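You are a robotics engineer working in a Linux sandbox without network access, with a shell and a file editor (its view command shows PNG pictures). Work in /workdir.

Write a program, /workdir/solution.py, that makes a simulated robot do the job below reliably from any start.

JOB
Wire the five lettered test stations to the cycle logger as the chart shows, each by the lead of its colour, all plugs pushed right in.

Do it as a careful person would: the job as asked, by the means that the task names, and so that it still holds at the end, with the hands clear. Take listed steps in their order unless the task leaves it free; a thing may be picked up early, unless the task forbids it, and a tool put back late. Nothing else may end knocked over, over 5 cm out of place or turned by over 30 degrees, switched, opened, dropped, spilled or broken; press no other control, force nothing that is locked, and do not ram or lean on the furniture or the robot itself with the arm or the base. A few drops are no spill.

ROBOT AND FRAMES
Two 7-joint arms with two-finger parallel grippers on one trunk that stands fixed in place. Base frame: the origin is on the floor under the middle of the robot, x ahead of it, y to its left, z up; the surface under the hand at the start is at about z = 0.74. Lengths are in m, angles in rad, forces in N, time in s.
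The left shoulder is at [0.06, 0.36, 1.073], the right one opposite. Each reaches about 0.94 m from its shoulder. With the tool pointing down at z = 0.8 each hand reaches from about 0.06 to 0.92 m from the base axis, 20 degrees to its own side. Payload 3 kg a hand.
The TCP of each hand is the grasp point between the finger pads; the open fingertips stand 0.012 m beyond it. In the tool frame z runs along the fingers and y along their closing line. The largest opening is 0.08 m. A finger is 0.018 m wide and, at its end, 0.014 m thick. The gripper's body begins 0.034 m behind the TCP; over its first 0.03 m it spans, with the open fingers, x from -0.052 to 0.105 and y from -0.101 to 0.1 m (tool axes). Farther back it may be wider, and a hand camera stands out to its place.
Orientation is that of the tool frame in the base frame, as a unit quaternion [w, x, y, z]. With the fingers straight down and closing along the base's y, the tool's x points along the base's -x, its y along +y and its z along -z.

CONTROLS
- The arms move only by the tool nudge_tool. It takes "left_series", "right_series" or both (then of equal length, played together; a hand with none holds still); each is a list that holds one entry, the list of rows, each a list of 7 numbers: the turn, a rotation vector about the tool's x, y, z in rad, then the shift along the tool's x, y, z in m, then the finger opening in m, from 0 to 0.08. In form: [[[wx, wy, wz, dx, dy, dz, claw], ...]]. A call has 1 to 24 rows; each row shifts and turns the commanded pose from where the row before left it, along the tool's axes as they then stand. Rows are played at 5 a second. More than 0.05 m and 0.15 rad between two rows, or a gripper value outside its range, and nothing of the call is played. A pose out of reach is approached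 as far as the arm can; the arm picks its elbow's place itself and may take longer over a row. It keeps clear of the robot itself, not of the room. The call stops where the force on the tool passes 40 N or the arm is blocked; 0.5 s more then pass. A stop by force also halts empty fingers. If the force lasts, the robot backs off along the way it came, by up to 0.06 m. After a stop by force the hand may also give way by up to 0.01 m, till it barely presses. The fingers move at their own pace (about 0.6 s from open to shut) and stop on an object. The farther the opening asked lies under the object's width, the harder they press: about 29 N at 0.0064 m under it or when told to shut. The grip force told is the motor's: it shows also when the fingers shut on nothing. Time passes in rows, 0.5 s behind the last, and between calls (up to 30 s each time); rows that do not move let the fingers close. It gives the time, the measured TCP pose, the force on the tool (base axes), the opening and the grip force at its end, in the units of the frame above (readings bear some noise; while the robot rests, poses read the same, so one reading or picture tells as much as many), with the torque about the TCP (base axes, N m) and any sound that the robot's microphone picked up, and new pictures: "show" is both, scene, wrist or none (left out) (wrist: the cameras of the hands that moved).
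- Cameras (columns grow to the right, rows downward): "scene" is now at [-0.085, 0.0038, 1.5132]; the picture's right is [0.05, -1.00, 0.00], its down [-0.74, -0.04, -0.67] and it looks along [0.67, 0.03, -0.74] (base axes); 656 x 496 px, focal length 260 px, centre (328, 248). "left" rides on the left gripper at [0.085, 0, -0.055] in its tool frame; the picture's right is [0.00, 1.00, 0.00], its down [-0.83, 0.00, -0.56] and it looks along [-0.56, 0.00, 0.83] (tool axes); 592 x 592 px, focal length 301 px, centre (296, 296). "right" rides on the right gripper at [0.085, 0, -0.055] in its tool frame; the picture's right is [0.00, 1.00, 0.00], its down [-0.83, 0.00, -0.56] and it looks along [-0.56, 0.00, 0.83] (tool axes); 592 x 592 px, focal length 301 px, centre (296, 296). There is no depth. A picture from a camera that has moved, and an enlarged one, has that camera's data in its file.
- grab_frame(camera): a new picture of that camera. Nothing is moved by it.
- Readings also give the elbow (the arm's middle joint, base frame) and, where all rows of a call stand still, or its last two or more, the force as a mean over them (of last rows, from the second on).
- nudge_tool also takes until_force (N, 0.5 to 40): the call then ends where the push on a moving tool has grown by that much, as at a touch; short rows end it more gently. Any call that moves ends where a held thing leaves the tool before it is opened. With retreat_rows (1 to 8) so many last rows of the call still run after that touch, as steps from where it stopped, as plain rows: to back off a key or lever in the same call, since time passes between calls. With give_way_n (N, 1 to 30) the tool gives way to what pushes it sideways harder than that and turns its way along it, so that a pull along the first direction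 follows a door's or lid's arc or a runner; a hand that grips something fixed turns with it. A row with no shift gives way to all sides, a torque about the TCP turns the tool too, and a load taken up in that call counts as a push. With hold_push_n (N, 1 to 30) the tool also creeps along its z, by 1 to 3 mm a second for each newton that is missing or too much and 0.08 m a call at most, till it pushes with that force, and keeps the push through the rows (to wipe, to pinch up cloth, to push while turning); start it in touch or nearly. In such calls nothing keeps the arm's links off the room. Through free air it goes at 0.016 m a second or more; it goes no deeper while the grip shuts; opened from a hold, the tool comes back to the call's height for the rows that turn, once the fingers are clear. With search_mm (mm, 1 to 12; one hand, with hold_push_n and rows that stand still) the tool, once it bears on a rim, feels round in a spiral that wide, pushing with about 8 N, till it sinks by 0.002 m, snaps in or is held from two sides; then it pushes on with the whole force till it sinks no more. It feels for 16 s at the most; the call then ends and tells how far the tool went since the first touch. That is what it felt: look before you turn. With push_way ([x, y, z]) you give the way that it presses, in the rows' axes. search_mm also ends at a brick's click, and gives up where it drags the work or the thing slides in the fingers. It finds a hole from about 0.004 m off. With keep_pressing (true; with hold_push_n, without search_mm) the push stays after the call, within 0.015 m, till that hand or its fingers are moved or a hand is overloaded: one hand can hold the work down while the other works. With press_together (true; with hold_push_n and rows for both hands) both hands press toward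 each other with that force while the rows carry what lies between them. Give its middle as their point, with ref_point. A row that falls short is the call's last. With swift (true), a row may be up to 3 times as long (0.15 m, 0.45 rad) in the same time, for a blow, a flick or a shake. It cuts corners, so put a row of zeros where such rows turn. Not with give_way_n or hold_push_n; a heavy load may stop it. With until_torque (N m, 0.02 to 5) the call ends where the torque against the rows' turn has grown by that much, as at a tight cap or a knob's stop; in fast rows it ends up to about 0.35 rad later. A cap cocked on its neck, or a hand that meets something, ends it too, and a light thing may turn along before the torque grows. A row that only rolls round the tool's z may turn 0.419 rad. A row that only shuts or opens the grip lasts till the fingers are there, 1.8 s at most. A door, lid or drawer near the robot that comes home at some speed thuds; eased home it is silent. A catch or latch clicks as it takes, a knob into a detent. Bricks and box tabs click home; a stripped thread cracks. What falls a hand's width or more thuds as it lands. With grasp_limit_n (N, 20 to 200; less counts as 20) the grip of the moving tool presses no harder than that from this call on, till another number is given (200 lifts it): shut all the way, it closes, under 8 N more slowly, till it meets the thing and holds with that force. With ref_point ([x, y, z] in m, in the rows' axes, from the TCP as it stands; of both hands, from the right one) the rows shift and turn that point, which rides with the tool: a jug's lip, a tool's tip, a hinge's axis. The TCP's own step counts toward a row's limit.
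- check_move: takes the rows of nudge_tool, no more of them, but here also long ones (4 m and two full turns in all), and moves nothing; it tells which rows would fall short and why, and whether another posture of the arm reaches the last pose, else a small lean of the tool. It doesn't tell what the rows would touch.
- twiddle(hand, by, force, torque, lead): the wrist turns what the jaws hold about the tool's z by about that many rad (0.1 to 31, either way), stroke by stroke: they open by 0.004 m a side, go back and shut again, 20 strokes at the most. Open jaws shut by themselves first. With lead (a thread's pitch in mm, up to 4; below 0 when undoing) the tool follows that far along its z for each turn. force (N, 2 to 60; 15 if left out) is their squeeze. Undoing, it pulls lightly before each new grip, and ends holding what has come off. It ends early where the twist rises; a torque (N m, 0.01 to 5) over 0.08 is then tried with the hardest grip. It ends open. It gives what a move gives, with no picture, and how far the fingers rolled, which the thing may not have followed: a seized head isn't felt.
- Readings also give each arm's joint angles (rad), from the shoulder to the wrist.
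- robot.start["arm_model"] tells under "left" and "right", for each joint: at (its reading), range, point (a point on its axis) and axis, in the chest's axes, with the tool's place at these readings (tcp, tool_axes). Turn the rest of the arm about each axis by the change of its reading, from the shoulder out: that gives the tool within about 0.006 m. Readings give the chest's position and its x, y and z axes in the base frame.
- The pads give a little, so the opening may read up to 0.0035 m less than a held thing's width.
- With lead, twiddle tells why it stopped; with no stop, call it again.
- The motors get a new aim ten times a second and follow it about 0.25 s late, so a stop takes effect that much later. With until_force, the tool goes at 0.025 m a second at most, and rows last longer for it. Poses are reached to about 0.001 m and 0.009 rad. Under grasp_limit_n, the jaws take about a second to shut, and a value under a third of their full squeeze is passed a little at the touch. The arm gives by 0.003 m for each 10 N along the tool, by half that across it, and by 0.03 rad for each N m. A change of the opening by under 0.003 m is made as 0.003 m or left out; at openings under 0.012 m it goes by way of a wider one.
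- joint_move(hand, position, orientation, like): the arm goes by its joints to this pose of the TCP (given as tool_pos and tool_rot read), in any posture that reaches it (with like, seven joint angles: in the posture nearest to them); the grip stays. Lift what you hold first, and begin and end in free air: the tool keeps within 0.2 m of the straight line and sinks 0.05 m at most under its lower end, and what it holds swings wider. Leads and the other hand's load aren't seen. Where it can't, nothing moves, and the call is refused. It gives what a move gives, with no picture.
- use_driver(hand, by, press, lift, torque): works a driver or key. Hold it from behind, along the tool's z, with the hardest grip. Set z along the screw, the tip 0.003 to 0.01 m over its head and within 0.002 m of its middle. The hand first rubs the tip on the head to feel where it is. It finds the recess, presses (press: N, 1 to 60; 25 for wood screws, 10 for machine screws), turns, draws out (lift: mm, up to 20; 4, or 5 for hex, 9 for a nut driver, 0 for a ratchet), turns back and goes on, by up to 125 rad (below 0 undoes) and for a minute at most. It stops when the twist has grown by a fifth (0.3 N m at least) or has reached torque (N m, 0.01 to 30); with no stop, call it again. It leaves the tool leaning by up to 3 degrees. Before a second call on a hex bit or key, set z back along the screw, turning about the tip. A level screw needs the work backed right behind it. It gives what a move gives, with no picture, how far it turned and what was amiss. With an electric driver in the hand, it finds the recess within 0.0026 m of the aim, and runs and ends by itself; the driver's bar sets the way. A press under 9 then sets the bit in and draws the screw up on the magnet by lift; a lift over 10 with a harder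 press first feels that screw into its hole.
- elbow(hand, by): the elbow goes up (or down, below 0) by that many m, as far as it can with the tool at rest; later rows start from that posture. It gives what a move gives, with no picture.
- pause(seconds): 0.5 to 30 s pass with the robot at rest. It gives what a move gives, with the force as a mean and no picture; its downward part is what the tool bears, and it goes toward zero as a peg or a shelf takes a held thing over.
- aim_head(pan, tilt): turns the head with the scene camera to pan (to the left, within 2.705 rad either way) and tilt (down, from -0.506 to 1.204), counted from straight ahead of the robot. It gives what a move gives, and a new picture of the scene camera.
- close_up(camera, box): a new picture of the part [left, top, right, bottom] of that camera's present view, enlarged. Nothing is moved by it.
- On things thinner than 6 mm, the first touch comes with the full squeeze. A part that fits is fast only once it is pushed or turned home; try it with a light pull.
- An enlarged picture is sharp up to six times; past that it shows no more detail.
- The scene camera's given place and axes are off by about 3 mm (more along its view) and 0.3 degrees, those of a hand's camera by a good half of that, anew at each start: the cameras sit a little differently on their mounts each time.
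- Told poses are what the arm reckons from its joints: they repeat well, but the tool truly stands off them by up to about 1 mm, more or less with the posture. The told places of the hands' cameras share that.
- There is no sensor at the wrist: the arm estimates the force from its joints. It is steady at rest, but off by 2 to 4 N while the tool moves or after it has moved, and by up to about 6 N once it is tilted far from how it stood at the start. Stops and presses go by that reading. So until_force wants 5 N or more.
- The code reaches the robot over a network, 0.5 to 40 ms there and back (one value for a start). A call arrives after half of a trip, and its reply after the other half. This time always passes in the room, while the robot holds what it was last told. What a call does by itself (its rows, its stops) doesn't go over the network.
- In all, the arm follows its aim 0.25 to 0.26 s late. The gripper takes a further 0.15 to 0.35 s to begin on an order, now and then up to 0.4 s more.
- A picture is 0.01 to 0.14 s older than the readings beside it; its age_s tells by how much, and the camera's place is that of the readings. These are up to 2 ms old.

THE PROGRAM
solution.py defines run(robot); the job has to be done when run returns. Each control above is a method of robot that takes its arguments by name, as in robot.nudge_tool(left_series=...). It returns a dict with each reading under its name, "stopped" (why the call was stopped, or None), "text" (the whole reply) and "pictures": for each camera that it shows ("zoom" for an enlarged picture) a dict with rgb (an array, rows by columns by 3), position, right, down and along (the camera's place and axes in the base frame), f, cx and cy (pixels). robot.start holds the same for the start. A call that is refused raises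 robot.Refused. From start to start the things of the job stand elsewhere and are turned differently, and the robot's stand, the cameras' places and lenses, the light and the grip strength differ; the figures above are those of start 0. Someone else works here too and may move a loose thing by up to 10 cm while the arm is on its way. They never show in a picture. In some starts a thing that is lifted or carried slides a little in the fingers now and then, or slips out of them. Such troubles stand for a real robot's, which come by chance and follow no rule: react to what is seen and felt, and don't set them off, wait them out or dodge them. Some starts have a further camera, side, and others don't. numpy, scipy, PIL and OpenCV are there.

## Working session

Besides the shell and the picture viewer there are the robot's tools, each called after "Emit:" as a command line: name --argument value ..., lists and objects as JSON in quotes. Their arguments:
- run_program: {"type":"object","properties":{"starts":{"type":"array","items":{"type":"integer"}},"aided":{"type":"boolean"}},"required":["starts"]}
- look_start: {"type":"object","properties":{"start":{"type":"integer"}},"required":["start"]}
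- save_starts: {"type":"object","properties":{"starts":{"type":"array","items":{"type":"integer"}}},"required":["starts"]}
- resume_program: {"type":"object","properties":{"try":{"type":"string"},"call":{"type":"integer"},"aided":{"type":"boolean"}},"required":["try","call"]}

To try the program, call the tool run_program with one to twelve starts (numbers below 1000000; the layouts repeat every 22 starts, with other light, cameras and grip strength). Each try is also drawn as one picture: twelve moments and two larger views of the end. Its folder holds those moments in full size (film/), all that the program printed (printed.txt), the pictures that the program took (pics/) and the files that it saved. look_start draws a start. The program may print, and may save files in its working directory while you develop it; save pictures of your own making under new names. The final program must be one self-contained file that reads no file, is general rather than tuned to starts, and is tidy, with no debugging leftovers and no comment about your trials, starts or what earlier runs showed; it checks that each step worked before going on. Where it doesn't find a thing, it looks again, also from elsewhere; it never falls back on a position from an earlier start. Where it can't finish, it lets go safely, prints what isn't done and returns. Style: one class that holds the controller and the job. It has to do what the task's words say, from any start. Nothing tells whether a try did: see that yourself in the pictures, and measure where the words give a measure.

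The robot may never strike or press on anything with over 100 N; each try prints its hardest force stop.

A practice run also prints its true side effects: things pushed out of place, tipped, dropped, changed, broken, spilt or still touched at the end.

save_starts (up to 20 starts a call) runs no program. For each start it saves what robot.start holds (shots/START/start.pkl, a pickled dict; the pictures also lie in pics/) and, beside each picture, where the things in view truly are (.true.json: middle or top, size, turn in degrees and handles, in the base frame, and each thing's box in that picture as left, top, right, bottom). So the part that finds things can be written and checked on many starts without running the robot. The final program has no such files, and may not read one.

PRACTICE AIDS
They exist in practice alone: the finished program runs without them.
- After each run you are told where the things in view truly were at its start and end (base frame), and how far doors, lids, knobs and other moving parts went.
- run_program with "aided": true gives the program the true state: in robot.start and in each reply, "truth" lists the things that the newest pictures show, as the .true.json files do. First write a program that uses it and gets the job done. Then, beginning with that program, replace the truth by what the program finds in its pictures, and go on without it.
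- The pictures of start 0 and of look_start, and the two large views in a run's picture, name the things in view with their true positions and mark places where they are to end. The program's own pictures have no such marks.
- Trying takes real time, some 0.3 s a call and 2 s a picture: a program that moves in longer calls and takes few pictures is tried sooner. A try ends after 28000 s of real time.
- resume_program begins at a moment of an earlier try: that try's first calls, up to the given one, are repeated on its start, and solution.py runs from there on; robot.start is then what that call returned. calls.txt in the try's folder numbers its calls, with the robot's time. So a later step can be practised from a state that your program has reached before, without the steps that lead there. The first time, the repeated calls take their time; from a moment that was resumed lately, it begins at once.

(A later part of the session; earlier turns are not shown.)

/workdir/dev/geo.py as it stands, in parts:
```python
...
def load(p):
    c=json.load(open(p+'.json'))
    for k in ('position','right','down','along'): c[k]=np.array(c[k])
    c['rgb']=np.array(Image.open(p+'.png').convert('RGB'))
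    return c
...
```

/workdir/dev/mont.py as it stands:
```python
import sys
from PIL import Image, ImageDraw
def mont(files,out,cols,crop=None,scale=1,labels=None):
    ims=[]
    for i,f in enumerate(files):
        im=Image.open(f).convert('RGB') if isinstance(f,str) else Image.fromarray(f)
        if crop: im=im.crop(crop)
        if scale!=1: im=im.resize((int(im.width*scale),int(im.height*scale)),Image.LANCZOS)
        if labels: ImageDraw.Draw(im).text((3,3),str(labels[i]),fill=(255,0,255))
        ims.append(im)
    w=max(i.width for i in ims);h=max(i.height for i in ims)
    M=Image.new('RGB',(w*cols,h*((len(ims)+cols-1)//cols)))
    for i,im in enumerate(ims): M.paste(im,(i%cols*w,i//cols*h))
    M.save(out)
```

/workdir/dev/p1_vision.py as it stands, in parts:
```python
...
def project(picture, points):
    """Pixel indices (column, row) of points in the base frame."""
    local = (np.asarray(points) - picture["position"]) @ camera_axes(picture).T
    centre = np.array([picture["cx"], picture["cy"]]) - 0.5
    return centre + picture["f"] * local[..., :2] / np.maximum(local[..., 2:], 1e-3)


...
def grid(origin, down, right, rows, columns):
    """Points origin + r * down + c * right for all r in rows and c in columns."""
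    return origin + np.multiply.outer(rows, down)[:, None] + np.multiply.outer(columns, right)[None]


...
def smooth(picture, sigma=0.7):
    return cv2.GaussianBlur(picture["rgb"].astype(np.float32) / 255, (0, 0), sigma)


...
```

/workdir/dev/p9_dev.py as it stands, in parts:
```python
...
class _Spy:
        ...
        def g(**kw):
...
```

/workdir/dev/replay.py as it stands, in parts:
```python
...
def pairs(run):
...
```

```bash
cd /workdir/dev; sed -n 421,900p p3_job.py; cat p9_dev.py; cat build.sh
```

```text
                    yield Grasp(cost, tcp, axes, opening, behind, wrap(yaw + slant))

    def plug_grasp(self, hand, plug, sights):
        """The best grasp on a plug's body from which it can be plugged in, or None."""
        found = [grasp._replace(cost=grasp.cost + 60 * abs(behind - 0.005)) for behind in (0.003, 0.005, 0.008, 0.011)
                 for grasp in self.grasps(hand, plug["colour"], sights, plug["centre"] - behind * heading(plug["yaw"]),
                                          plug["yaw"], behind, (TILT, TILT + 0.1))]
        return min(found, key=lambda grasp: grasp.cost, default=None)

    def tow_grasps(self, hand, plug, sight):
        """The best grasps on a plug and along its cord, the best first."""
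        back = -heading(plug["yaw"])
        spots = [(plug["centre"] + behind * back, plug["yaw"], behind) for behind in (0.005, 0.014)]
        line = trace_cord(sight[0], sight[1][plug["colour"]], plug["centre"] + 0.025 * back, plug["yaw"] + np.pi, 0.17)
        spots += [(line[k][0], line[k - 1][1] + np.pi, 0.03 + 0.005 * k) for k in range(3, len(line) - 1, 2)]
        self.note("trace", sight, line)
        found = []
        for point, yaw, behind in spots:
            grasps = [grasp._replace(cost=grasp.cost + 12 * behind + 0.4 * tool_yaw(grasp.axes) ** 2)
                      for grasp in self.grasps(hand, plug["colour"], [sight], point, yaw, behind, (0.0, TILT), (0, np.pi))]
            found += sorted(grasps, key=lambda grasp: grasp.cost)[:3 * (self.depth(point) < BENCH_DEPTH)]
        return sorted(found, key=lambda grasp: grasp.cost)

    def take(self, hand, grasp):
        """Go down from above and shut the fingers; True if they then hold what they should."""
        self.opening[hand] = grasp.opening
        self.fly(hand, np.array([*grasp.tcp[:2], CLEAR_Z]), grasp.axes)
        self.move(hand, np.array([*grasp.tcp[:2], CARRY_Z - 0.02]), grasp.axes, until_force=SNAG_FORCE)
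        on_plug = grasp.behind < HALF_BODY + BOOT_LENGTH
        self.lower(hand, grasp.tcp[2] + (0.001 if on_plug else -0.0015))
        self.note("down", self.pose(hand)[0] - grasp.tcp, self.force(hand))
        if self.pose(hand)[0][2] < grasp.tcp[2] + 0.0035:
            if self.state["stopped"] or not on_plug:
                self.aim[hand] = self.pose(hand)
                self.shift(hand, 0.0008 * UP)
            self.grip(hand, 0.0)
            self.note("grip", self.gap(hand), self.pose(hand)[0] - grasp.tcp, self.force(hand))
            if self.holds_plug(hand) if on_plug else 0.0008 < self.gap(hand) < 0.011:
                return True
        self.misses.append(grasp)
        return False

    def holds_plug(self, hand):
        return 0.0115 < self.gap(hand) < 0.0145

    # ------------------------------------------------------------ moving plugs about the bench

    def passable(self, hand, start, end):
        """Whether the hand gets from one pose to another, within its reach and clear of the rig."""
        spin = wrap(tool_yaw(end[1]) - tool_yaw(start[1]))
        poses = [(start[0] + share * (end[0] - start[0]), turn(share * spin) @ start[1]) for share in np.linspace(0.2, 1, 5)]
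        return all(in_reach(hand, *pose) and self.clearance(*pose, JAW_OPEN) > 0.002 for pose in poses)

    def place_cost(self, colour, centre, yaw):
        """How bad a place on the bench is for taking a plug from it later."""
        others = [other for other in COLOURS if other != colour]
        room = self.clearance(np.array([*centre[:2], TABLE_Z + 0.015]), tool_frame(yaw, TILT), JAW_OPEN)
        return (0.01 * cover(self.sights, others, centre, yaw, 0.015, 0.03)
                + 0.005 * cover(self.sights, others, centre, yaw, 0.03, 0.042)
                + 80 * max(0.03 - room, 0) + 80 * max(self.depth(centre) - 0.19, 0) + wrap(yaw - self.yaw) ** 2)

    def tow_options(self, hand, plug, grasp, uppers):
        """The poses to which a grasp can draw a plug, as (cost, TCP, axes). It should end outside the upper leads."""
        others = [other for other in COLOURS if other != plug["colour"]]
        on_plug = grasp.behind < HALF_BODY + BOOT_LENGTH
        tether = (grasp.behind + np.linalg.norm((plug["centre"] - grasp.tcp)[:2])) / 2
        ends = self.leads[COLOURS.index(plug["colour"])].ends if COLOURS.index(plug["colour"]) in self.leads else ()
        for swing, length in itertools.product(np.radians(np.arange(-90, 91, 15) if on_plug else np.arange(-45, 46, 15)),
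                                               (0.02, 0.05, 0.08, 0.11, 0.14)):
            way = grasp.yaw + swing
            tcp, axes = grasp.tcp - length * heading(way) + 0.012 * UP, turn(swing) @ grasp.axes
            if self.depth(tcp) > BENCH_DEPTH + 0.03 or not self.passable(hand, (grasp.tcp, grasp.axes), (tcp, axes)):
                continue
            x, y, _ = plug["centre"] - tcp
            yaw = way if on_plug else np.arctan2(y, x)
            centre = tcp + min(tether, np.hypot(x, y)) * heading(yaw)
            place = self.place(centre, yaw)
            cost = (grasp.cost + self.place_cost(plug["colour"], centre, yaw) + 0.4 * abs(swing) + 3 * length
                    + 0.008 * cover(self.sights, others, (tcp + grasp.tcp) / 2, way, length / 2, 0.02)
                    + 5 * sum(encloses(lead, place) for lead in uppers) + 3 * (math.dist(centre[:2], plug["centre"][:2]) < 0.015)
                    + 100 * sum(max(abs(self.flat(tcp) - spot(end)) + grasp.behind - 0.33, 0) for end in ends if is_seat(end)))
            yield cost, tcp, axes

    def tow(self, hand, plug, sight, uppers=()):
        """Draw a plug that can't be taken as it lies to a free place, by its body or its cord."""
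        best = (math.inf, None, None, None)
        for grasp in self.tow_grasps(hand, plug, sight):
            if grasp.cost < best[0]:
                best = min([best, *((*option, grasp) for option in self.tow_options(hand, plug, grasp, uppers))],
                           key=lambda option: option[0])
        _, tcp, axes, grasp = best
        self.note("grasp", sight, plug, grasp)
        if grasp is None or not self.take(hand, grasp):
            return False
        self.note("tow", _, tcp - grasp.tcp, np.degrees(tool_yaw(axes)))
        self.laid_aside[plug["colour"]] += 1
        drawn = self.glide(hand, self.above(hand, tcp[2])) and self.glide(hand, tcp, axes)
        if not drawn:
            self.misses.append(grasp)
            self.glide(hand, 0.6 * self.aim[hand][0] + 0.4 * (grasp.tcp + 0.012 * UP))
        self.lower(hand, grasp.tcp[2] + 0.003)
        return drawn

    def carry(self, hand, plug, sight, tcp, axes):
        """Bring the held plug over the other leads to a pose; True if it got there in the fingers.
        It goes sideways well out from the rig, and low where another lead lies on its cord."""
        colour, (start, start_axes) = plug["colour"], self.aim[hand]
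        route = [(start + 0.002 * UP, start_axes)]
        front = plug["centre"] + 0.02 * heading(plug["yaw"])
        back = (start - 0.02 * heading(plug["yaw"]) + 0.003 * UP, start_axes)
        others = [other for other in COLOURS if other != colour]
        if self.depth(front) < 0.06 or cover([sight], others, front, plug["yaw"], 0.014, 0.008) > 15:
            route += [back] * self.passable(hand, route[0], back)
        via = tcp - max(min(self.depth(start), 0.15) - self.depth(tcp), 0) * heading(self.yaw)
        lift = 0.06 + 0.45 * abs(self.flat(tcp).imag - self.flat(start).imag)
        lift = min(lift, 0.08 if any(COLOURS[tie.lower] == colour for tie in self.ties) else CARRY_Z - TABLE_Z)
        for z in (max(TABLE_Z + lift, tcp[2] + 0.025), CARRY_Z, CLEAR_Z):
            top = [(np.array([*point[:2], z]), frame) for point, frame in (route[-1], (via, axes), (tcp, axes))]
            if all(self.passable(hand, *leg) for leg in itertools.pairwise(top)):
                break
        self.trail = route[:1]
        for pose in (*route[1:], *top, (tcp, axes)):
            if not self.glide(hand, *pose, force=SNAG_FORCE + 4 * min(self.snags[colour], 3)):
                self.snags[colour] += self.holds_plug(hand)
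                return False
            self.trail.append(pose)
        return self.holds_plug(hand)

    def put_back(self, hand):
        """Take a plug that is still in the fingers back the way it came."""
        while self.trail and self.holds_plug(hand) and self.glide(hand, *self.trail.pop()):
            pass
        if self.holds_plug(hand):
            self.lower(hand, bench_level(self.aim[hand][1]) + 0.002)

    # ------------------------------------------------------------ plugging in

    def tool_for(self, held, tip):
        """Tool pose that puts the held plug's tip at this point, in line with the sockets."""
        centre, frame = held
        pitch = np.arctan2(frame[2, 0], -frame[0, 0])
        axes = tool_frame(self.yaw, np.clip(pitch, TILT - 0.04, TILT + 0.2))
        return tip - axes @ (centre + frame[:, 0] * (HALF_BODY + PIN_LENGTH)), axes

    def tip(self, hand, held):
        (tcp, axes), (centre, frame) = self.pose(hand), held
        return tcp + axes @ (centre + frame[:, 0] * (HALF_BODY + PIN_LENGTH))

    def line_up(self, hand, held, socket):
        """Before the socket, measure the held plug and the ring. Gives both, or None."""
        ring = self.sockets[socket].copy()
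        for _ in range(4):
            self.move(hand, *self.tool_for(held, ring - 0.024 * heading(self.yaw) - 0.003 * UP), step=0.01, settle=2)
            tcp, axes = self.pose(hand)
            corners = box_corners((-0.028, -0.014, -0.012), (0.016, 0.014, 0.014))
            picture = self.look(hand, [*tcp + (held[0] + corners @ held[1].T) @ axes.T, ring + 0.018 * UP])
            tcp, axes = picture["tool"]
            centre, frame, plug_seen = fit_held_plug(picture, self.wanted[socket], tcp + axes @ held[0], axes @ held[1])
            mask = np.zeros(picture["rgb"].shape[:2], np.float32)
            paint(mask, picture, centre + 1.05 * np.concatenate([EDGE_STARTS, EDGE_ENDS]) @ frame.T)
            for box in finger_boxes(self.gap(hand)):
                paint(mask, picture, tcp + box_corners(*box) @ axes.T)
            found, ring_seen = fit_ring(picture, ring, self.yaw, (0.004, 0.004, 0.003), mask)
            self.note("line", picture, mask, centre, frame, plug_seen, found, ring_seen)
            if plug_seen > 0.7:
                held = ((centre - tcp) @ axes, axes.T @ frame)
            if ring_seen > 0.6:
                ring = found
            target = self.tool_for(held, ring - 0.024 * heading(self.yaw) - 0.003 * UP)[0]
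            if plug_seen > 0.7 and ring_seen > 0.6 and np.linalg.norm(target - tcp) < 0.004:
                correction = 0.6 * (ring - self.sockets[socket])
                self.sockets += correction
                self.lens_offset["scene"] += correction
                return held, ring
        return None

    def insert(self, hand, held, ring):
        """Find the hole and push the plug home. True if it snapped in and went all the way."""
        ahead = heading(self.yaw)
        self.aim[hand] = self.pose(hand)
        self.move(hand, *self.tool_for(held, ring - 0.004 * ahead), step=0.005, settle=2)
        rest = self.force(hand)
        self.note("before", (self.tip(hand, held) - ring) * 1000)
        self.shift(hand, 0.011 * ahead, step=0.001, settle=1, until_force=9)
        self.note("touch", (self.tip(hand, held) - ring) * 1000, self.force(hand) - rest)
        snapped = "snap" in self.state["text"]
        if (self.tip(hand, held) - ring) @ ahead < 0.003:
            self.play(hand, [np.zeros(6)] * 4, hold_push_n=8, search_mm=4,
                      push_way=list(map(float, ahead @ self.pose(hand)[1])))
            self.aim[hand] = self.pose(hand)
            self.note("search", (self.tip(hand, held) - ring) * 1000, self.force(hand) - rest)
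            snapped |= "snap" in self.state["text"]
            if (self.tip(hand, held) - ring) @ ahead < 0.003:
                return False
        return self.press(hand, held, ring, rest, snapped)

    def press(self, hand, held, ring, rest, snapped):
        """Push a plug that is in its hole until it stops. True if it has snapped in."""
        ahead = heading(self.yaw)
        for _ in range(14):
            before = self.pose(hand)[0]
            self.shift(hand, 0.002 * ahead, settle=2)
            snapped |= "snap" in self.state["text"]
            push, advance = (rest - self.force(hand)) @ ahead, (self.pose(hand)[0] - before) @ ahead
            depth = (self.tip(hand, held) - ring) @ ahead
            self.note("push", round(depth * 1000, 1), round(push, 1), snapped)
            if push > 31 or depth > PIN_LENGTH + 0.005 or (snapped and push > 15 and advance < 0.0006):
                break
        self.move(hand, self.pose(hand)[0])
        return snapped

    def plug_in(self, hand, held, socket):
        """Bring the plug that is held before its socket into it; True if it went home."""
        for _ in range(3):
            lined = self.holds_plug(hand) and self.line_up(hand, held, socket)
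            if not lined:
                break
            held, ring = lined
            if self.insert(hand, held, ring):
                self.plugged[socket] = ring
                return True
            self.shift(hand, -(0.024 - self.depth(self.tip(hand, held))) * heading(self.yaw), step=0.003)
        return False

    # ------------------------------------------------------------ inspection

    def stick_out(self, sight, socket):
        """How far the plug in a socket stands out from its seat, or None if there is none."""
        picture, maps = sight
        trials = np.array(list(itertools.product(np.arange(-0.004, 0.017, 0.0005), np.arange(-0.003, 0.0031, 0.0005))))
        centres = self.plugged[socket] + np.column_stack([-HALF_BODY - trials[:, 0], trials[:, 1], 0 * trials[:, 0]]) @ turn(self.yaw).T
        reach = 0.001 * pixels_per_metre(picture, centres[0]) + 1
        fits = outline_match(picture, maps[self.wanted[socket]], centres, np.tile(turn(self.yaw), (len(trials), 1, 1)), reach)
        self.note("seat", sight, socket, centres[fits.argmax()], trials[fits.argmax()], fits.max())
        return trials[fits.argmax(), 0] if fits.max() > 0.3 else None

    def push_home(self, hand, socket, out):
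        """Take a plug that stands so far out of its socket and push it in again."""
        ring, axes = self.plugged[socket], tool_frame(self.yaw, TILT)
        centre = ring - (HALF_BODY + out) * heading(self.yaw)
        tcp = centre - 0.005 * heading(self.yaw) + (bench_level(axes) + 0.001 - TABLE_Z - PLUG_RADIUS) * UP
        self.opening[hand] = JAW_OPEN
        self.fly(hand, np.array([*tcp[:2], CLEAR_Z]), axes)
        if self.glide(hand, tcp, axes):
            self.grip(hand, 0.0)
            if self.holds_plug(hand):
                self.press(hand, ((centre - tcp) @ axes, axes.T @ turn(self.yaw)), ring, self.force(hand), False)
        self.let_go(hand)

    def inspect(self):
        """Look at every plug in the rig from above. One that stands out is pushed home again, and a
        socket whose plug has gone counts as open. True if all were found right in."""
        sound = True
        for group in np.array_split(np.arange(10), 4):
            middle, doubtful = self.sockets[group].mean(0), {int(k): None for k in group if k in self.plugged}
            hand = self.nearest_hand(middle)
            for back in (0.02, 0.05):
                if doubtful:
                    sight = self.sight(self.look_down(hand, middle, back, 0.11), 2)
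                    outs = {socket: self.stick_out(sight, socket) for socket in doubtful}
                    doubtful = {socket: out for socket, out in outs.items() if out is None or out > 0.0025}
            for socket, out in doubtful.items():
                sound = False
                if out is None:
                    del self.plugged[socket]
                else:
                    self.push_home(hand, socket, out)
            self.go_home(hand)
        return sound

    # ------------------------------------------------------------ the job

    def next_move(self, plugs):
        """The plug to take next and the place for it, which is None if it has to be towed clear of the rig."""
        lying = {self.place(plug["centre"], plug["yaw"]): plug for found in plugs.values() for plug in found}
        ends = {}
        for number, colour in enumerate(COLOURS):
            places = [self.seat(k) for k in self.plugged if self.wanted[k] == colour]
            places += [place for place, plug in lying.items() if plug["colour"] == colour]
            if len(places) == 2:
                ends[number] = tuple(sorted(places, key=lambda place: -spot(place, 2 * HALF_BODY).imag))
        self.leads, self.ties = self.trace_leads(ends)
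        self.note("survey", list(lying.values()))
        for plug in lying.values():
            if not any(self.plug_grasp(hand, plug, []) for hand in HANDS):
                return plug, None
        if not any(place in lying for pair in ends.values() for place in pair):
            return None, None
        seats = [[self.seat(k) for k in sorted(self.wanted) if self.wanted[k] == colour] for colour in COLOURS]
        reluctance = [0.25 * self.laid_aside[colour] ** 2 for colour in COLOURS]
        leads = tuple(self.leads.get(number) for number in range(len(COLOURS)))
        earlier = [(number, end, goal) for k, (number, end, goal) in enumerate(self.plan)
                   if number in ends and not is_seat(ends[number][end]) and (k or is_seat(goal))]
        cost, self.plan = plan_moves(leads, self.ties, seats, reluctance, earlier)
        self.note("plan", cost, self.plan)
        number, end, goal = self.plan[0]
        return lying[ends[number][end]], goal

    def choose_hand(self, plug, goal):
        """The hand that takes a plug most easily and reaches its goal."""
        point = self.on_bench(spot(goal)) if goal else plug["centre"]

        def cost(hand):
            grasp = self.plug_grasp(hand, plug, [])
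            way = max(np.linalg.norm(end - SHOULDER[hand]) for end in (point, plug["centre"]))
            return (grasp.cost if grasp else 2) + 8 * way + 10 * (not in_reach(hand, point, tool_frame(self.yaw, TILT)))

        return min(HANDS, key=cost)

    def work_on(self, hand, plug, goal):
        """Take one plug to its goal, or else draw it to where it can be taken; True if that worked."""
        colour = plug["colour"]
        plug, sight = self.sight_plug(hand, plug)
        if plug is None:
            return False
        if goal is None or goal[0] == TOWED_X:
            return self.tow(hand, plug, sight, [self.leads[tie.upper] for tie in self.ties if COLOURS[tie.lower] == colour])
        grasp = self.plug_grasp(hand, plug, [sight])
        if not grasp or grasp.cost > 3:
            self.note("blocked", grasp and grasp.cost)
            return self.tow(hand, plug, sight)
        self.note("grasp", sight, plug, grasp)
        if not self.take(hand, grasp):
            return False
        tcp, axes = self.pose(hand)
        held = ((plug["centre"] - tcp) @ axes * [1, 0, 1], axes.T @ turn(tool_yaw(axes)))
        if is_seat(goal):
            socket = next(k for k in self.wanted if self.seat(k) == goal)
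            done = (self.carry(hand, plug, sight, *self.tool_for(held, self.rig_point(socket, -0.03)))
                    and self.plug_in(hand, held, socket))
        else:
            self.laid_aside[colour] += 1
            axes = turn(self.yaw + goal[2] - tool_yaw(axes)) @ axes
            tcp = np.array([*(self.on_bench(spot(goal)) - axes @ held[0])[:2], TABLE_Z + 0.035])
            done = self.carry(hand, plug, sight, tcp, axes) and self.lower(hand, bench_level(axes) + 0.002)
        if not done:
            self.put_back(hand)
        return done

    def do_job(self):
        for hand in HANDS:
            self.go_home(hand)
            self.calibrate(hand)
        if not self.read_job():
            print("Not done: the sockets and the chart could not be read.")
            return
        self.note("job", self.wanted, self.sockets[4], self.yaw, self.lens_offset)
        for _ in range(32):
            if len(self.plugged) == len(self.wanted):
                if self.inspect():
                    break
                continue
            snags = self.snags.total()
            plug, goal = self.next_move(self.survey())
            if plug is None:
                if self.inspect():
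                    break
                continue
            hand = self.choose_hand(plug, goal)
            done = self.work_on(hand, plug, goal)
            self.note("result", hand, plug["colour"], goal, done)
            self.let_go(hand)
            self.go_home(hand)
            if self.snags.total() > snags:
                self.inspect()
        self.next_move(self.survey()) if len(self.plugged) == 10 else 0


def run(robot):
    Wiring(robot).do_job()


# ---- development only
import time as _time
np.set_printoptions(precision=4, suppress=True, linewidth=220)
_log = open("log.txt", "w")
_calls = [0]
_truth = []
_last = ['']
_tow = ['']


def _w(*a):
    print(f"[{_calls[0]}]", *a, file=_log, flush=True)


class _Spy:
    def __init__(self, robot):
        self._r = robot
        self.start = robot.start
        self.Refused = robot.Refused

    def __getattr__(self, name):
        f = getattr(self._r, name)

        def g(**kw):
            _calls[0] += 1
            r = f(**kw)
            if r.get("truth"):
                _truth[:] = r["truth"]
            if name not in ("close_up", "grab_frame"):
                extra = [l for l in r["text"].split("\n") if l and not l.startswith(("left", "right", "chest", "head", "clock", "truth", "picture")) and "stops so far" not in l and l != "heard: snap"]
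                if r.get("stopped") or extra:
                    _w("  ..", name, r.get("stopped"), str([e for e in extra if str(r.get("stopped")) not in e])[:200], [(h, r[h + "_tool_pos"], r[h + "_wrist_force"]) for h in HANDS if h + "_series" in kw])
            return r
        return g


def _p(p):
    return f"{p['colour']}({p['centre'][0]:.3f},{p['centre'][1]:.3f},{np.degrees(p['yaw']):.0f}|{p['quality']:.2f},{p['boot']:.1f},{p['cord']:.1f})"


def _g(self, g):
    return "t" if g is None else {self.seat(k): "AB12345CDE"[k] for k in range(10)}.get(g) or "%s(%.2f,%.2f)" % ("T" * (g[0] == TOWED_X), -g[0], g[1] + .225)


def _note(self, tag, *a):
    if tag == "line":
        c, mask, ce, ax, ps, r, rs = a
        tcp, R = c["tool"]
        _w(tag, "rel", np.round((ce - tcp) * 1000, 1), "rot", np.round(np.degrees(Rotation.from_matrix(ax).as_rotvec()), 1), round(ps, 2), "ring", r, round(rs, 2))
        im = c["rgb"].copy()
        for s, e in zip(EDGE_STARTS, EDGE_ENDS):
            p = project(c, ce + np.array([s, e]) @ ax.T)
            cv2.line(im, tuple((p[0] * 16).astype(int)), tuple((p[1] * 16).astype(int)), (0, 255, 255), 1, cv2.LINE_AA, 4)
        an = np.linspace(0, 6.3, 40)
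        for rad in RING_RADII:
            for p in project(c, r + rad * np.stack([0 * an, np.cos(an), np.sin(an)], -1)):
                cv2.circle(im, tuple(np.round(p).astype(int)), 1, (255, 0, 255), -1)
        cv2.imwrite(f"line_{_calls[0]:03d}.jpg", im[..., ::-1])
    elif tag == "survey":
        _w(tag, " ".join(_p(p) for p in a[0]))
        pts = grid(np.array([self.sockets[0][0] + .08, .58, 0.745]), np.array([-.0016, 0, 0]), np.array([0, -.0016, 0]), np.arange(236), np.arange(670))
        u, v = [sample(c["rgb"], project(c, pts)) for c, _ in self.sights]
        im = np.where((u.sum(-1) > 0)[..., None] & ((pts[..., 1:2] > self.sockets[4][1]) | (v.sum(-1) == 0)[..., None]), u, v).copy()
        for p in a[0]:
            q = [((pts[0, 0] - x)[1::-1] / .0016).astype(int) for x in (p["centre"], p["centre"] + .03 * heading(p["yaw"]))]
            cv2.line(im, tuple(q[0]), tuple(q[1]), (255, 0, 255), 1)
        for l in self.leads.values():
            for z in self.on_bench(lead_line(l)[6:-6:2]):
                cv2.circle(im, tuple(((pts[0, 0] - z)[1::-1] / .0016).astype(int)), 0, (255, 0, 255), -1)
        T = " ".join(f"{COLOURS[a][0]}<{COLOURS[b][0]}{o[0]}{o[1]}" for a, b, o in sorted(self.ties))
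        _w("ties", T)
        cv2.putText(im, _last[0] + " | " + T, (4, 228), 0, 0.45, (0, 255, 255), 1, cv2.LINE_AA)
        cv2.imwrite(f"top_{_calls[0]:03d}.jpg", im[..., ::-1])
    elif tag == "plan":
        _w(tag, round(a[0], 2), " ".join(f"{COLOURS[c][0]}{'LR'[e]}>{_g(self, g)}" for c, e, g in a[1]))
    elif tag == "seat":
        (c, maps), k, ce, tr, q = a
        _w(tag, "AB12345CDE"[k], np.round(tr * 1000, 1), round(q, 2))
        im = c.setdefault("im", c["rgb"].copy())
        for s, e in zip(EDGE_STARTS, EDGE_ENDS):
            p = project(c, ce + np.array([s, e]) @ turn(self.yaw).T)
            cv2.line(im, tuple((p[0] * 16).astype(int)), tuple((p[1] * 16).astype(int)), (255, 0, 255), 1, cv2.LINE_AA, 4)
        cv2.imwrite(f"seat_{_calls[0]:03d}.jpg", im[..., ::-1])
    elif tag == "trace":
        a[0][0]["trace"] = a[1]
    elif tag == "grasp":
        (c, maps), plug, g = a
        im = c["rgb"].copy()
        for p, _ in c.get("trace", []):
            cv2.circle(im, tuple(project(c, p).astype(int)), 2, (0, 0, 0), -1)
        q = project(c, np.array([plug["centre"], plug["centre"] + .03 * heading(plug["yaw"])])).astype(int)
        cv2.line(im, tuple(q[0]), tuple(q[1]), (255, 0, 255), 2)
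        if g:
            for b in finger_boxes(g.opening)[::2]:
                k = box_corners((b[0][0], b[0][1], .012), (b[1][0], b[1][1], .012))
                cv2.polylines(im, [cv2.convexHull(project(c, g.tcp + k @ g.axes.T).astype(np.int32))], True, (0, 255, 255), 2)
        cv2.imwrite(f"grasp_{_calls[0]:03d}.jpg", im[..., ::-1])
        _w(tag, _p(plug), g and f"cost {g.cost:.2f} behind {g.behind:.3f} yaw {np.degrees(tool_yaw(g.axes)):.0f} tilt {np.degrees(np.arccos(-g.axes[2, 2])):.0f}")
    elif tag == "fly":
        if np.linalg.norm(a[0]) > 0.003:
            _w(tag, *a)
    elif tag == "result":
        _w(tag, a[0], a[1], _g(self, a[2]), a[3])
    else:
        _w(tag, *a)
    if tag == "blocked":
        _tow[0] = "~"
    if tag == "result":
        g = _g(self, a[2])
        _last[0] = f"{a[1][0]}{g}{_tow[0]}{'' if a[3] else '!'}"
        print(f"{a[1][0]}{'p' if g[0] == '(' else g[0]}{_tow[0]}{'' if a[3] else '!'}", end=" ")
        _tow[0] = ""


Wiring.note = _note
_run = run


def run(robot):
    t0 = _time.time()
    _run(_Spy(robot))
    print("real", round(_time.time() - t0), "cpu", round(_time.process_time()))
cd /workdir/dev; cat p0_head.py p1_vision.py p2_plugs.py p2b_plan.py p3_job.py p9_dev.py > ../solution.py; python -m py_compile ../solution.py && rm -rf ../__pycache__
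```

```bash
cd /workdir/dev; cat replay.py geo.py t_det.py tops.py show.py lg.sh; ls ../runs | tail -30; ls ../runs/015_start23 | head -50; nproc
```

```text
# rebuild the head-camera state of a run at its k-th survey
import re,glob,sys,time
from geo import load,json
from mont import mont
for f in 'p0_head p1_vision p2_plugs p2b_plan p3_job'.split(): exec(open(f'/workdir/dev/{f}.py').read())
Wiring.note=lambda *a:None
REL=[.225,.155,.08,.04,0,-.04,-.08,-.155,-.225,-.295]
W=dict(yellow=(0,3),red=(1,5),white=(2,7),blue=(4,8),orange=(6,9))
Y0=[.115,-.035,.015,.065,.165,.065,.065,.065,.015,.065,.115,.065]
def pairs(run):
    out=[];prev=None
    for f in sorted(glob.glob(f'/workdir/runs/{run}/pics/*_zoom.json')):
        j=json.load(open(f));n=int(f.split('/')[-1][:3])
        if j['position'][2]>1.3:
            if prev and prev[0]==n-1: out.append((prev[1],f[:-5]));prev=None
            else: prev=(n,f[:-5])
        else: prev=None
    return out
def state(run,k):
    L=open(f'/workdir/runs/{run}/log.txt').read() if glob.glob(f'/workdir/runs/{run}/log.txt') else ''
    w=Wiring.__new__(Wiring);P=pairs(run);n=len(re.findall(r'\] survey',L))
    pics=[load(f) for f in P[3+k]]
    w.sockets=find_socket_row([load(f) for f in P[0]]);a=w.sockets[0]-w.sockets[-1];w.yaw=np.arctan2(-a[0],a[1])
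    w.wanted={s:c for c in W for s in W[c]}
    w.plugged={int(g):0 for g,d in re.findall(r'result \w+ \w+ (\d|None|\[.*\]|\(.*\)) (\w+)',L)[:k] if g.isdigit() and d=='True'}
    w.state={f'{h}_{q}':v for h in HANDS for q,v in dict(tool_pos=HOME[h],tool_rot=[0,0,1,0],finger_gap=.024).items()}
    w.laid_aside=collections.Counter();w.failures=collections.Counter();w.plan=[]
    it=iter(pics);w.look=lambda *a:next(it)
    return w
def ends_of(w,plugs):
    E={}
    for c in COLOURS:
        pl=[w.seat(k) for k in w.plugged if w.wanted[k]==c]+[w.place(p['centre'],p['yaw']) for p in plugs.get(c,[])]
        if len(pl)==2: E[COLOURS.index(c)]=tuple(sorted(pl,key=lambda p:-spot(p,.03).imag))
    return E
def say_ties(T): return ' '.join(f'{COLOURS[a][0]}<{COLOURS[b][0]}{o[0]}{o[1]}' for a,b,o in sorted(T))
def draw(w,leads):
    st=.0016;cells=(0.06+0.3j)-st*(np.arange(240)[:,None]+1j*np.arange(660));pts=w.on_bench(cells)
    u,v=[sample(c['rgb'],project(c,pts)) for c,_ in w.sights]
    im=np.where((u.sum(-1)>0)[...,None]&((pts[...,1:2]>w.sockets[4][1])|(v.sum(-1)==0)[...,None]),u,v).copy()
    for l in leads.values():
        for z in lead_line(l):
            q=(cells[0,0]-z)/st;cv2.circle(im,(round(q.imag),round(q.real)),1,(255,0,255),-1)
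    return im
if __name__=='__main__':
    ims=[];lab=[]
    for a in sys.argv[1:]:
        run,ks=a.split(':')
        for k in map(int,ks.split(',')):
            w=state(run,k);plugs=w.survey();t0=time.time();leads,under=w.trace_leads(ends_of(w,plugs))
            ims.append(draw(w,leads));lab.append(f'{run}:{k} '+say_ties(under))
            print(lab[-1],len(leads),round(time.time()-t0,1),min([p['quality'] for p in sum(plugs.values(),[])],default=0).round(2))
    mont(ims,'/workdir/dev/m1.png',2,labels=lab)
import json,numpy as np
from PIL import Image
def load(p):
    c=json.load(open(p+'.json'))
    for k in ('position','right','down','along'): c[k]=np.array(c[k])
    c['rgb']=np.array(Image.open(p+'.png').convert('RGB'))
    return c
def ray(c,u,v):
    d=c['along']+(u-c['cx'])/c['f']*c['right']+(v-c['cy'])/c['f']*c['down']
    return d/np.linalg.norm(d)
def tri(obs):
    A=np.zeros((3,3));b=np.zeros(3)
    for c,u,v in obs:
        d=ray(c,u,v);M=np.eye(3)-np.outer(d,d);A+=M;b+=M@c['position']
    return np.linalg.solve(A,b)
def onplane(c,u,v,ax,val):
    d=ray(c,u,v);return c['position']+d*(val-c['position'][ax])/d[ax]
def proj(c,p):
    q=np.asarray(p)-c['position'];z=q@c['along']
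    return np.stack([c['cx']+c['f']*(q@c['right'])/z,c['cy']+c['f']*(q@c['down'])/z],-1)
np.set_printoptions(precision=4,suppress=True,linewidth=160)
def pic_for(jpg):
    import glob,cv2
    a=cv2.resize(cv2.imread(jpg),(24,24),interpolation=cv2.INTER_AREA).astype(float);n=int(jpg.split('_')[-1][:-4])
    fs=[f for f in glob.glob(jpg.rsplit('/',1)[0]+'/pics/*_zoom.png') if n-5<=int(f.split('/')[-1][:3])<=n*1.25+10]
    return min(fs,key=lambda f:np.abs(cv2.resize(cv2.imread(f),(24,24),interpolation=cv2.INTER_AREA)-a).mean())[:-4]
# detection on look-down and head pictures of a run: compare with what the log said
from geo import load,pic_for
from mont import mont
import glob,sys,re
exec(open('p0_head.py').read()+open('p1_vision.py').read()+open('p2_plugs.py').read())
Q={c:[] for c in COLOURS};bad=[]
for l in sorted(glob.glob(f'../runs/{sys.argv[1]}*/log.txt')):
    for n,col,x,y in re.findall(r'\[(\d+)\] grasp (\w+)\(([-\d.]+),([-\d.]+)',open(l).read())[:int(sys.argv[2])]:
        f=pic_for(l[:-7]+f'grasp_{int(n):03d}.jpg');c=load(f);maps=lead_maps(c,0)
        P=[p for p in find_plugs(c,maps,[col]) if np.hypot(p['centre'][0]-float(x),p['centre'][1]-float(y))<.015]
        if P: Q[col].append(P[0]['quality'])
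        else: bad.append((f,col))
for c in Q: print(c,len(Q[c]),np.percentile(Q[c],[0,10,50]).round(2))
print(bad)
# tops.py cols scale run:call,call,...   (the survey at or before each call; 'a-b' all between)
import sys,glob
from mont import mont
fs=[]
for a in sys.argv[3:]:
    run,ids=a.split(':');T=sorted(glob.glob(f'/workdir/runs/{run}/top_*.jpg'),key=lambda f:int(f.split('_')[-1][:-4]));N=[int(f.split('_')[-1][:-4]) for f in T]
    for i in ids.split(','):
        if '-' in i: lo,hi=map(int,i.split('-'));fs+=[f for f,n in zip(T,N) if lo<=n<=hi]
        else: fs.append([f for f,n in zip(T,N) if n<=int(i)][-1])
mont(fs,'/workdir/dev/m1.png',int(sys.argv[1]),scale=float(sys.argv[2]),labels=[f[14:-4] for f in fs])
import sys,glob
from mont import *
# show.py run cols scale ids...
run=glob.glob(f'/workdir/runs/{sys.argv[1]}*')[0]
fs=[]
for i in sys.argv[4:]:
    fs+=sorted(glob.glob(f'{run}/pics/{int(i):03d}_*.png'))[:1] if i.isdigit() else sorted(glob.glob(f'{run}/{i}'))
mont(fs,'/workdir/dev/m1.png',int(sys.argv[2]),scale=float(sys.argv[3]),labels=[f.split('/')[-1] for f in fs])
# lg.sh run from to [width]
awk -v a=$2 -v b=$3 '{n=substr($1,2)+0; if(n>=a&&n<=b)print}' ../runs/$1/log.txt | grep -v -E '\] (push|survey)' | sed 's/the force on the tool changed by as much as was asked/FORCE/; s/nudge_tool //' | cut -c1-${4:-200}
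009_start7
009_start8
009_start9
010_start0
011_start0
012_start1
012_start10
012_start11
012_start2
012_start3
012_start4
012_start5
012_start6
012_start7
012_start8
012_start9
013_start11
013_start3
013_start9
014_start1
014_start10
014_start11
014_start3
014_start4
014_start6
014_start8
014_start9
015_start22
015_start23
015_start26
calls.txt
film
film.png
grasp_024.jpg
grasp_047.jpg
grasp_069.jpg
grasp_102.jpg
grasp_133.jpg
grasp_164.jpg
grasp_192.jpg
grasp_221.jpg
grasp_251.jpg
grasp_281.jpg
grasp_311.jpg
grasp_341.jpg
line_081.jpg
line_114.jpg
line_145.jpg
line_175.jpg
line_203.jpg
line_233.jpg
line_262.jpg
line_292.jpg
line_322.jpg
line_353.jpg
log.txt
pics
printed.txt
seat_1050.jpg
seat_1052.jpg
seat_1055.jpg
seat_1058.jpg
seat_1061.jpg
seat_1063.jpg
seat_1114.jpg
seat_1116.jpg
seat_1119.jpg
seat_1121.jpg
seat_1137.jpg
seat_1139.jpg
seat_1142.jpg
seat_1144.jpg
seat_1193.jpg
seat_1195.jpg
seat_1198.jpg
seat_1200.jpg
seat_1203.jpg
seat_1206.jpg
seat_1208.jpg
seat_1243.jpg
2
```

```bash
cd /workdir/dev; cat > t_hsv.py <<'EOF'
from replay import *
import os
for run in sorted(os.listdir('../runs')):
    if run[:3] not in ('012','014','015'): continue
    P=pairs(run)
    if len(P)<4: continue
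    out=[]
    for f in P[3]:
        c=load(f);hsv=cv2.cvtColor(smooth(c,.6),cv2.COLOR_RGB2HSV)
        pts=grid(np.array([.52,-.3,.74]),np.array([.001,0,0]),np.array([0,.001,0]),np.arange(180),np.arange(700))
        px=project(c,pts).reshape(-1,2);ok=((px>0)&(px<np.array(c['rgb'].shape[1::-1])-1)).all(1);px=px[ok].astype(int)
        out.append(hsv[px[:,1],px[:,0]])
    v=np.concatenate(out)
    y=v[(v[:,0]>40)&(v[:,0]<70)&(v[:,2]>1.5*np.median(v[:,2]))&(v[:,1]>.33)]
    w=v[(v[:,2]>1.5*np.median(v[:,2]))&(v[:,1]<.33)]
    print(run,'table',np.percentile(v,50,axis=0).round(2),'| yellow',len(y),*(np.percentile(y,[10,50,95],axis=0).round(2).T if len(y) else ''),'| white',*(np.percentile(w,[50,90],axis=0).round(2).T if len(w) else ''))
EOF
python t_hsv.py
```

```text
012_start1 table [89.53  0.28  0.36] | yellow 2469 [45.55 47.72 51.66] [0.71 0.77 0.91] [0.62 0.9  1.  ] | white [57.39 64.8 ] [0.08 0.13] [0.95 1.  ]
012_start10 table [91.68  0.27  0.3 ] | yellow 2204 [46.08 47.13 48.24] [0.74 0.83 0.94] [0.52 0.78 0.9 ] | white [55.84 69.05] [0.1  0.14] [0.78 0.89]
012_start11 table [89.21  0.31  0.24] | yellow 2122 [44.86 46.15 47.19] [0.79 0.89 0.97] [0.49 0.77 0.84] | white [46.09 53.07] [0.13 0.16] [0.8  0.86]
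012_start2 table [64.24  0.32  0.45] | yellow 1780 [47.42 51.61 56.51] [0.56 0.64 0.81] [0.75 0.92 0.99] | white [43.21 58.2 ] [0.23 0.29] [0.97 1.  ]
012_start3 table [98.3   0.24  0.41] | yellow 1894 [47.45 49.83 55.3 ] [0.67 0.78 0.87] [0.69 0.95 1.  ] | white [60.2  77.47] [0.03 0.09] [0.96 1.  ]
012_start4 table [89.5   0.24  0.33] | yellow 2170 [46.13 47.59 48.65] [0.72 0.83 0.96] [0.59 0.84 0.93] | white [43.93 56.81] [0.07 0.09] [0.85 0.94]
012_start5 table [85.55  0.25  0.47] | yellow 2629 [49.69 54.43 59.8 ] [0.63 0.71 0.87] [0.78 0.97 1.  ] | white [ 60.05 147.25] [0.02 0.06] [0.97 1.  ]
012_start6 table [124.01   0.19   0.26] | yellow 2760 [46.73 47.58 49.27] [0.7  0.78 0.89] [0.47 0.67 0.81] | white [102.06 169.86] [0.03 0.1 ] [0.67 0.82]
012_start7 table [132.28   0.2    0.41] | yellow 1728 [51.93 53.77 56.77] [0.61 0.71 0.88] [0.72 0.89 0.95] | white [178.19 186.  ] [0.05 0.07] [0.96 1.  ]
012_start8 table [75.59  0.32  0.3 ] | yellow 2018 [44.27 45.48 46.87] [0.77 0.84 0.96] [0.53 0.84 0.96] | white [42.57 50.61] [0.15 0.19] [0.86 0.97]
012_start9 table [81.42  0.26  0.43] | yellow 1986 [47.23 50.04 53.58] [0.62 0.69 0.82] [0.72 0.95 1.  ] | white [ 59.19 103.47] [0.03 0.07] [0.97 1.  ]
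014_start1 table [89.66  0.28  0.36] | yellow 2484 [46.16 48.14 52.  ] [0.71 0.77 0.92] [0.65 0.91 1.  ] | white [57.18 65.8 ] [0.08 0.12] [0.95 1.  ]
014_start10 table [92.08  0.27  0.3 ] | yellow 2195 [46.07 46.94 48.17] [0.74 0.82 0.94] [0.52 0.78 0.89] | white [56.66 70.07] [0.1  0.13] [0.79 0.9 ]
014_start11 table [89.07  0.31  0.24] | yellow 2188 [44.62 45.79 46.9 ] [0.77 0.84 0.97] [0.47 0.74 0.82] | white [46.87 54.84] [0.13 0.17] [0.77 0.85]
014_start3 table [98.27  0.24  0.41] | yellow 1852 [47.37 49.81 55.72] [0.67 0.78 0.87] [0.7  0.95 1.  ] | white [59.98 75.95] [0.03 0.09] [0.96 1.  ]
014_start4 table [89.54  0.24  0.33] | yellow 2137 [46.08 47.76 48.87] [0.72 0.83 0.95] [0.6  0.84 0.94] | white [45.14 57.5 ] [0.07 0.09] [0.86 0.94]
014_start6 table [124.15   0.19   0.26] | yellow 2791 [46.9  47.69 49.42] [0.71 0.78 0.89] [0.46 0.69 0.81] | white [ 98.16 172.7 ] [0.03 0.1 ] [0.65 0.81]
014_start8 table [75.54  0.32  0.3 ] | yellow 2042 [44.08 45.6  46.9 ] [0.77 0.83 0.96] [0.53 0.84 0.96] | white [42.52 51.29] [0.15 0.19] [0.87 0.97]
014_start9 table [81.46  0.26  0.43] | yellow 2000 [47.27 50.07 53.91] [0.62 0.68 0.82] [0.71 0.95 1.  ] | white [ 60.96 106.58] [0.03 0.07] [0.97 1.  ]
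015_start22 table [103.68   0.27   0.26] | yellow 2330 [47.93 48.94 50.33] [0.74 0.83 0.94] [0.47 0.71 0.79] | white [ 89.41 104.76] [0.06 0.1 ] [0.76 0.83]
015_start23 table [76.47  0.31  0.45] | yellow 2151 [50.76 53.21 60.3 ] [0.51 0.61 0.72] [0.74 0.9  0.96] | white [ 95.35 178.03] [0.05 0.09] [0.96 0.99]
015_start26 table [84.61  0.3   0.31] | yellow 2148 [45.47 46.94 48.05] [0.74 0.83 0.96] [0.57 0.84 0.95] | white [47.32 57.56] [0.11 0.15] [0.89 0.96]
```

```bash
cd /workdir/dev; cat > t_hsv2.py <<'EOF'
from replay import *
import os
REF=np.array([.86,1,.74])
for run in sorted(os.listdir('../runs')):
    if run[:3] not in ('012','015'): continue
    P=pairs(run)
    if len(P)<4: continue
    out=[]
    for f in P[3]:
        c=load(f);rgb=smooth(c,.6)
        pts=grid(np.array([.52,-.3,.74]),np.array([.001,0,0]),np.array([0,.001,0]),np.arange(180),np.arange(700))
        px=project(c,pts).reshape(-1,2);ok=((px>0)&(px<np.array(c['rgb'].shape[1::-1])-1)).all(1);px=px[ok].astype(int)
        out.append(rgb[px[:,1],px[:,0]])
    r=np.concatenate(out);t=np.median(r,0);g=REF/(t/t[1])
    v=cv2.cvtColor((r*g)[None].astype(np.float32),cv2.COLOR_RGB2HSV)[0]
    y=v[(v[:,0]>40)&(v[:,0]<70)&(v[:,2]>1.5*np.median(v[:,2]))&(v[:,1]>.33)]
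    w=v[(v[:,2]>1.5*np.median(v[:,2]))&(v[:,1]<.33)]
    print(run,'gain',g.round(2),'| yellow',len(y),*(np.percentile(y,[5,50,95],axis=0).round(2).T[:2] if len(y) else ''),'| white',*(np.percentile(w,[50,90],axis=0).round(2).T[:2] if len(w) else ''))
EOF
python t_hsv2.py
```

```text
012_start1 gain [1.   1.   1.02] | yellow 2458 [45.16 47.9  51.9 ] [0.68 0.77 0.91] | white [62.15 81.19] [0.06 0.11]
012_start10 gain [1.01 1.   1.02] | yellow 2212 [45.31 46.66 47.74] [0.72 0.83 0.94] | white [50.1  65.89] [0.09 0.13]
012_start11 gain [1.02 1.   1.08] | yellow 2126 [43.34 45.08 46.24] [0.75 0.88 0.96] | white [23.04 39.81] [0.08 0.11]
012_start2 gain [0.89 1.   1.1 ] | yellow 1494 [55.2  62.85 69.06] [0.49 0.57 0.77] | white [ 90.07 194.1 ] [0.12 0.15]
012_start3 gain [1.01 1.   0.98] | yellow 1913 [46.18 49.04 54.43] [0.66 0.79 0.88] | white [46.99 61.63] [0.07 0.11]
012_start4 gain [0.98 1.   0.98] | yellow 2142 [46.81 48.95 50.19] [0.7  0.83 0.96] | white [62.27 71.6 ] [0.08 0.1 ]
012_start5 gain [0.96 1.   0.98] | yellow 2533 [51.25 57.38 63.04] [0.6  0.71 0.86] | white [131.47 154.29] [0.04 0.07]
012_start6 gain [1.06 1.   0.9 ] | yellow 2850 [43.73 44.71 46.31] [0.73 0.81 0.91] | white [43.76 51.55] [0.15 0.23]
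012_start7 gain [1.08 1.   0.88] | yellow 1808 [47.05 49.18 51.4 ] [0.65 0.76 0.91] | white [49.75 56.72] [0.14 0.15]
012_start8 gain [0.94 1.   1.09] | yellow 1940 [47.2  48.76 50.17] [0.7  0.82 0.96] | white [ 94.   170.03] [0.03 0.08]
012_start9 gain [0.95 1.   0.99] | yellow 1904 [49.89 54.09 58.38] [0.58 0.67 0.8 ] | white [136.17 169.37] [0.05 0.07]
015_start22 gain [1.07 1.   1.01] | yellow 2410 [43.68 44.99 46.37] [0.74 0.84 0.94] | white [33.01 53.06] [0.09 0.11]
015_start23 gain [0.94 1.   1.07] | yellow 2042 [54.97 58.85 67.87] [0.46 0.55 0.67] | white [190.61 204.52] [0.1  0.16]
015_start26 gain [0.98 1.   1.06] | yellow 2128 [45.87 47.86 48.99] [0.7  0.81 0.96] | white [53.23 93.18] [0.04 0.08]
```

```bash
cd /workdir/dev; cat > t_hsv3.py <<'EOF'
from replay import *
import os
ims=[];lab=[]
for run in ('015_start23','012_start2','012_start5','012_start9','012_start7','012_start11'):
    P=pairs(run);out=[]
    for k in (3,4,5):
      for f in P[k]:
        c=load(f);rgb=smooth(c,.6)
        pts=grid(np.array([.52,-.3,.74]),np.array([.001,0,0]),np.array([0,.001,0]),np.arange(180),np.arange(700))
        px=project(c,pts).reshape(-1,2);ok=((px>0)&(px<np.array(c['rgb'].shape[1::-1])-1)).all(1);px=px[ok].astype(int)
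        out.append(rgb[px[:,1],px[:,0]])
    r=np.concatenate(out);v=cv2.cvtColor(r[None],cv2.COLOR_RGB2HSV)[0];r=r[v[:,2]>1.4*np.median(v[:,2])];v=v[v[:,2]>1.4*np.median(v[:,2])]
    im=np.zeros((300,520,3),np.uint8);h=np.where(v[:,0]>320,v[:,0]-360,v[:,0])
    x=((h+20)*5).astype(int);y=(299-v[:,1]*299).astype(int);ok=(x>=0)&(x<520)
    im[y[ok],x[ok]]=r[ok]*255
    for q in (13.5,36.5,63): cv2.line(im,(int((q+20)*5),0),(int((q+20)*5),300),(0,90,90),1)
    for q in (.28,.48): cv2.line(im,(0,int(299-q*299)),(520,int(299-q*299)),(0,90,90),1)
    ims.append(im);lab.append(run)
mont(ims,'m1.png',3,labels=lab)
EOF
python t_hsv3.py
```

```text
(no output)
```

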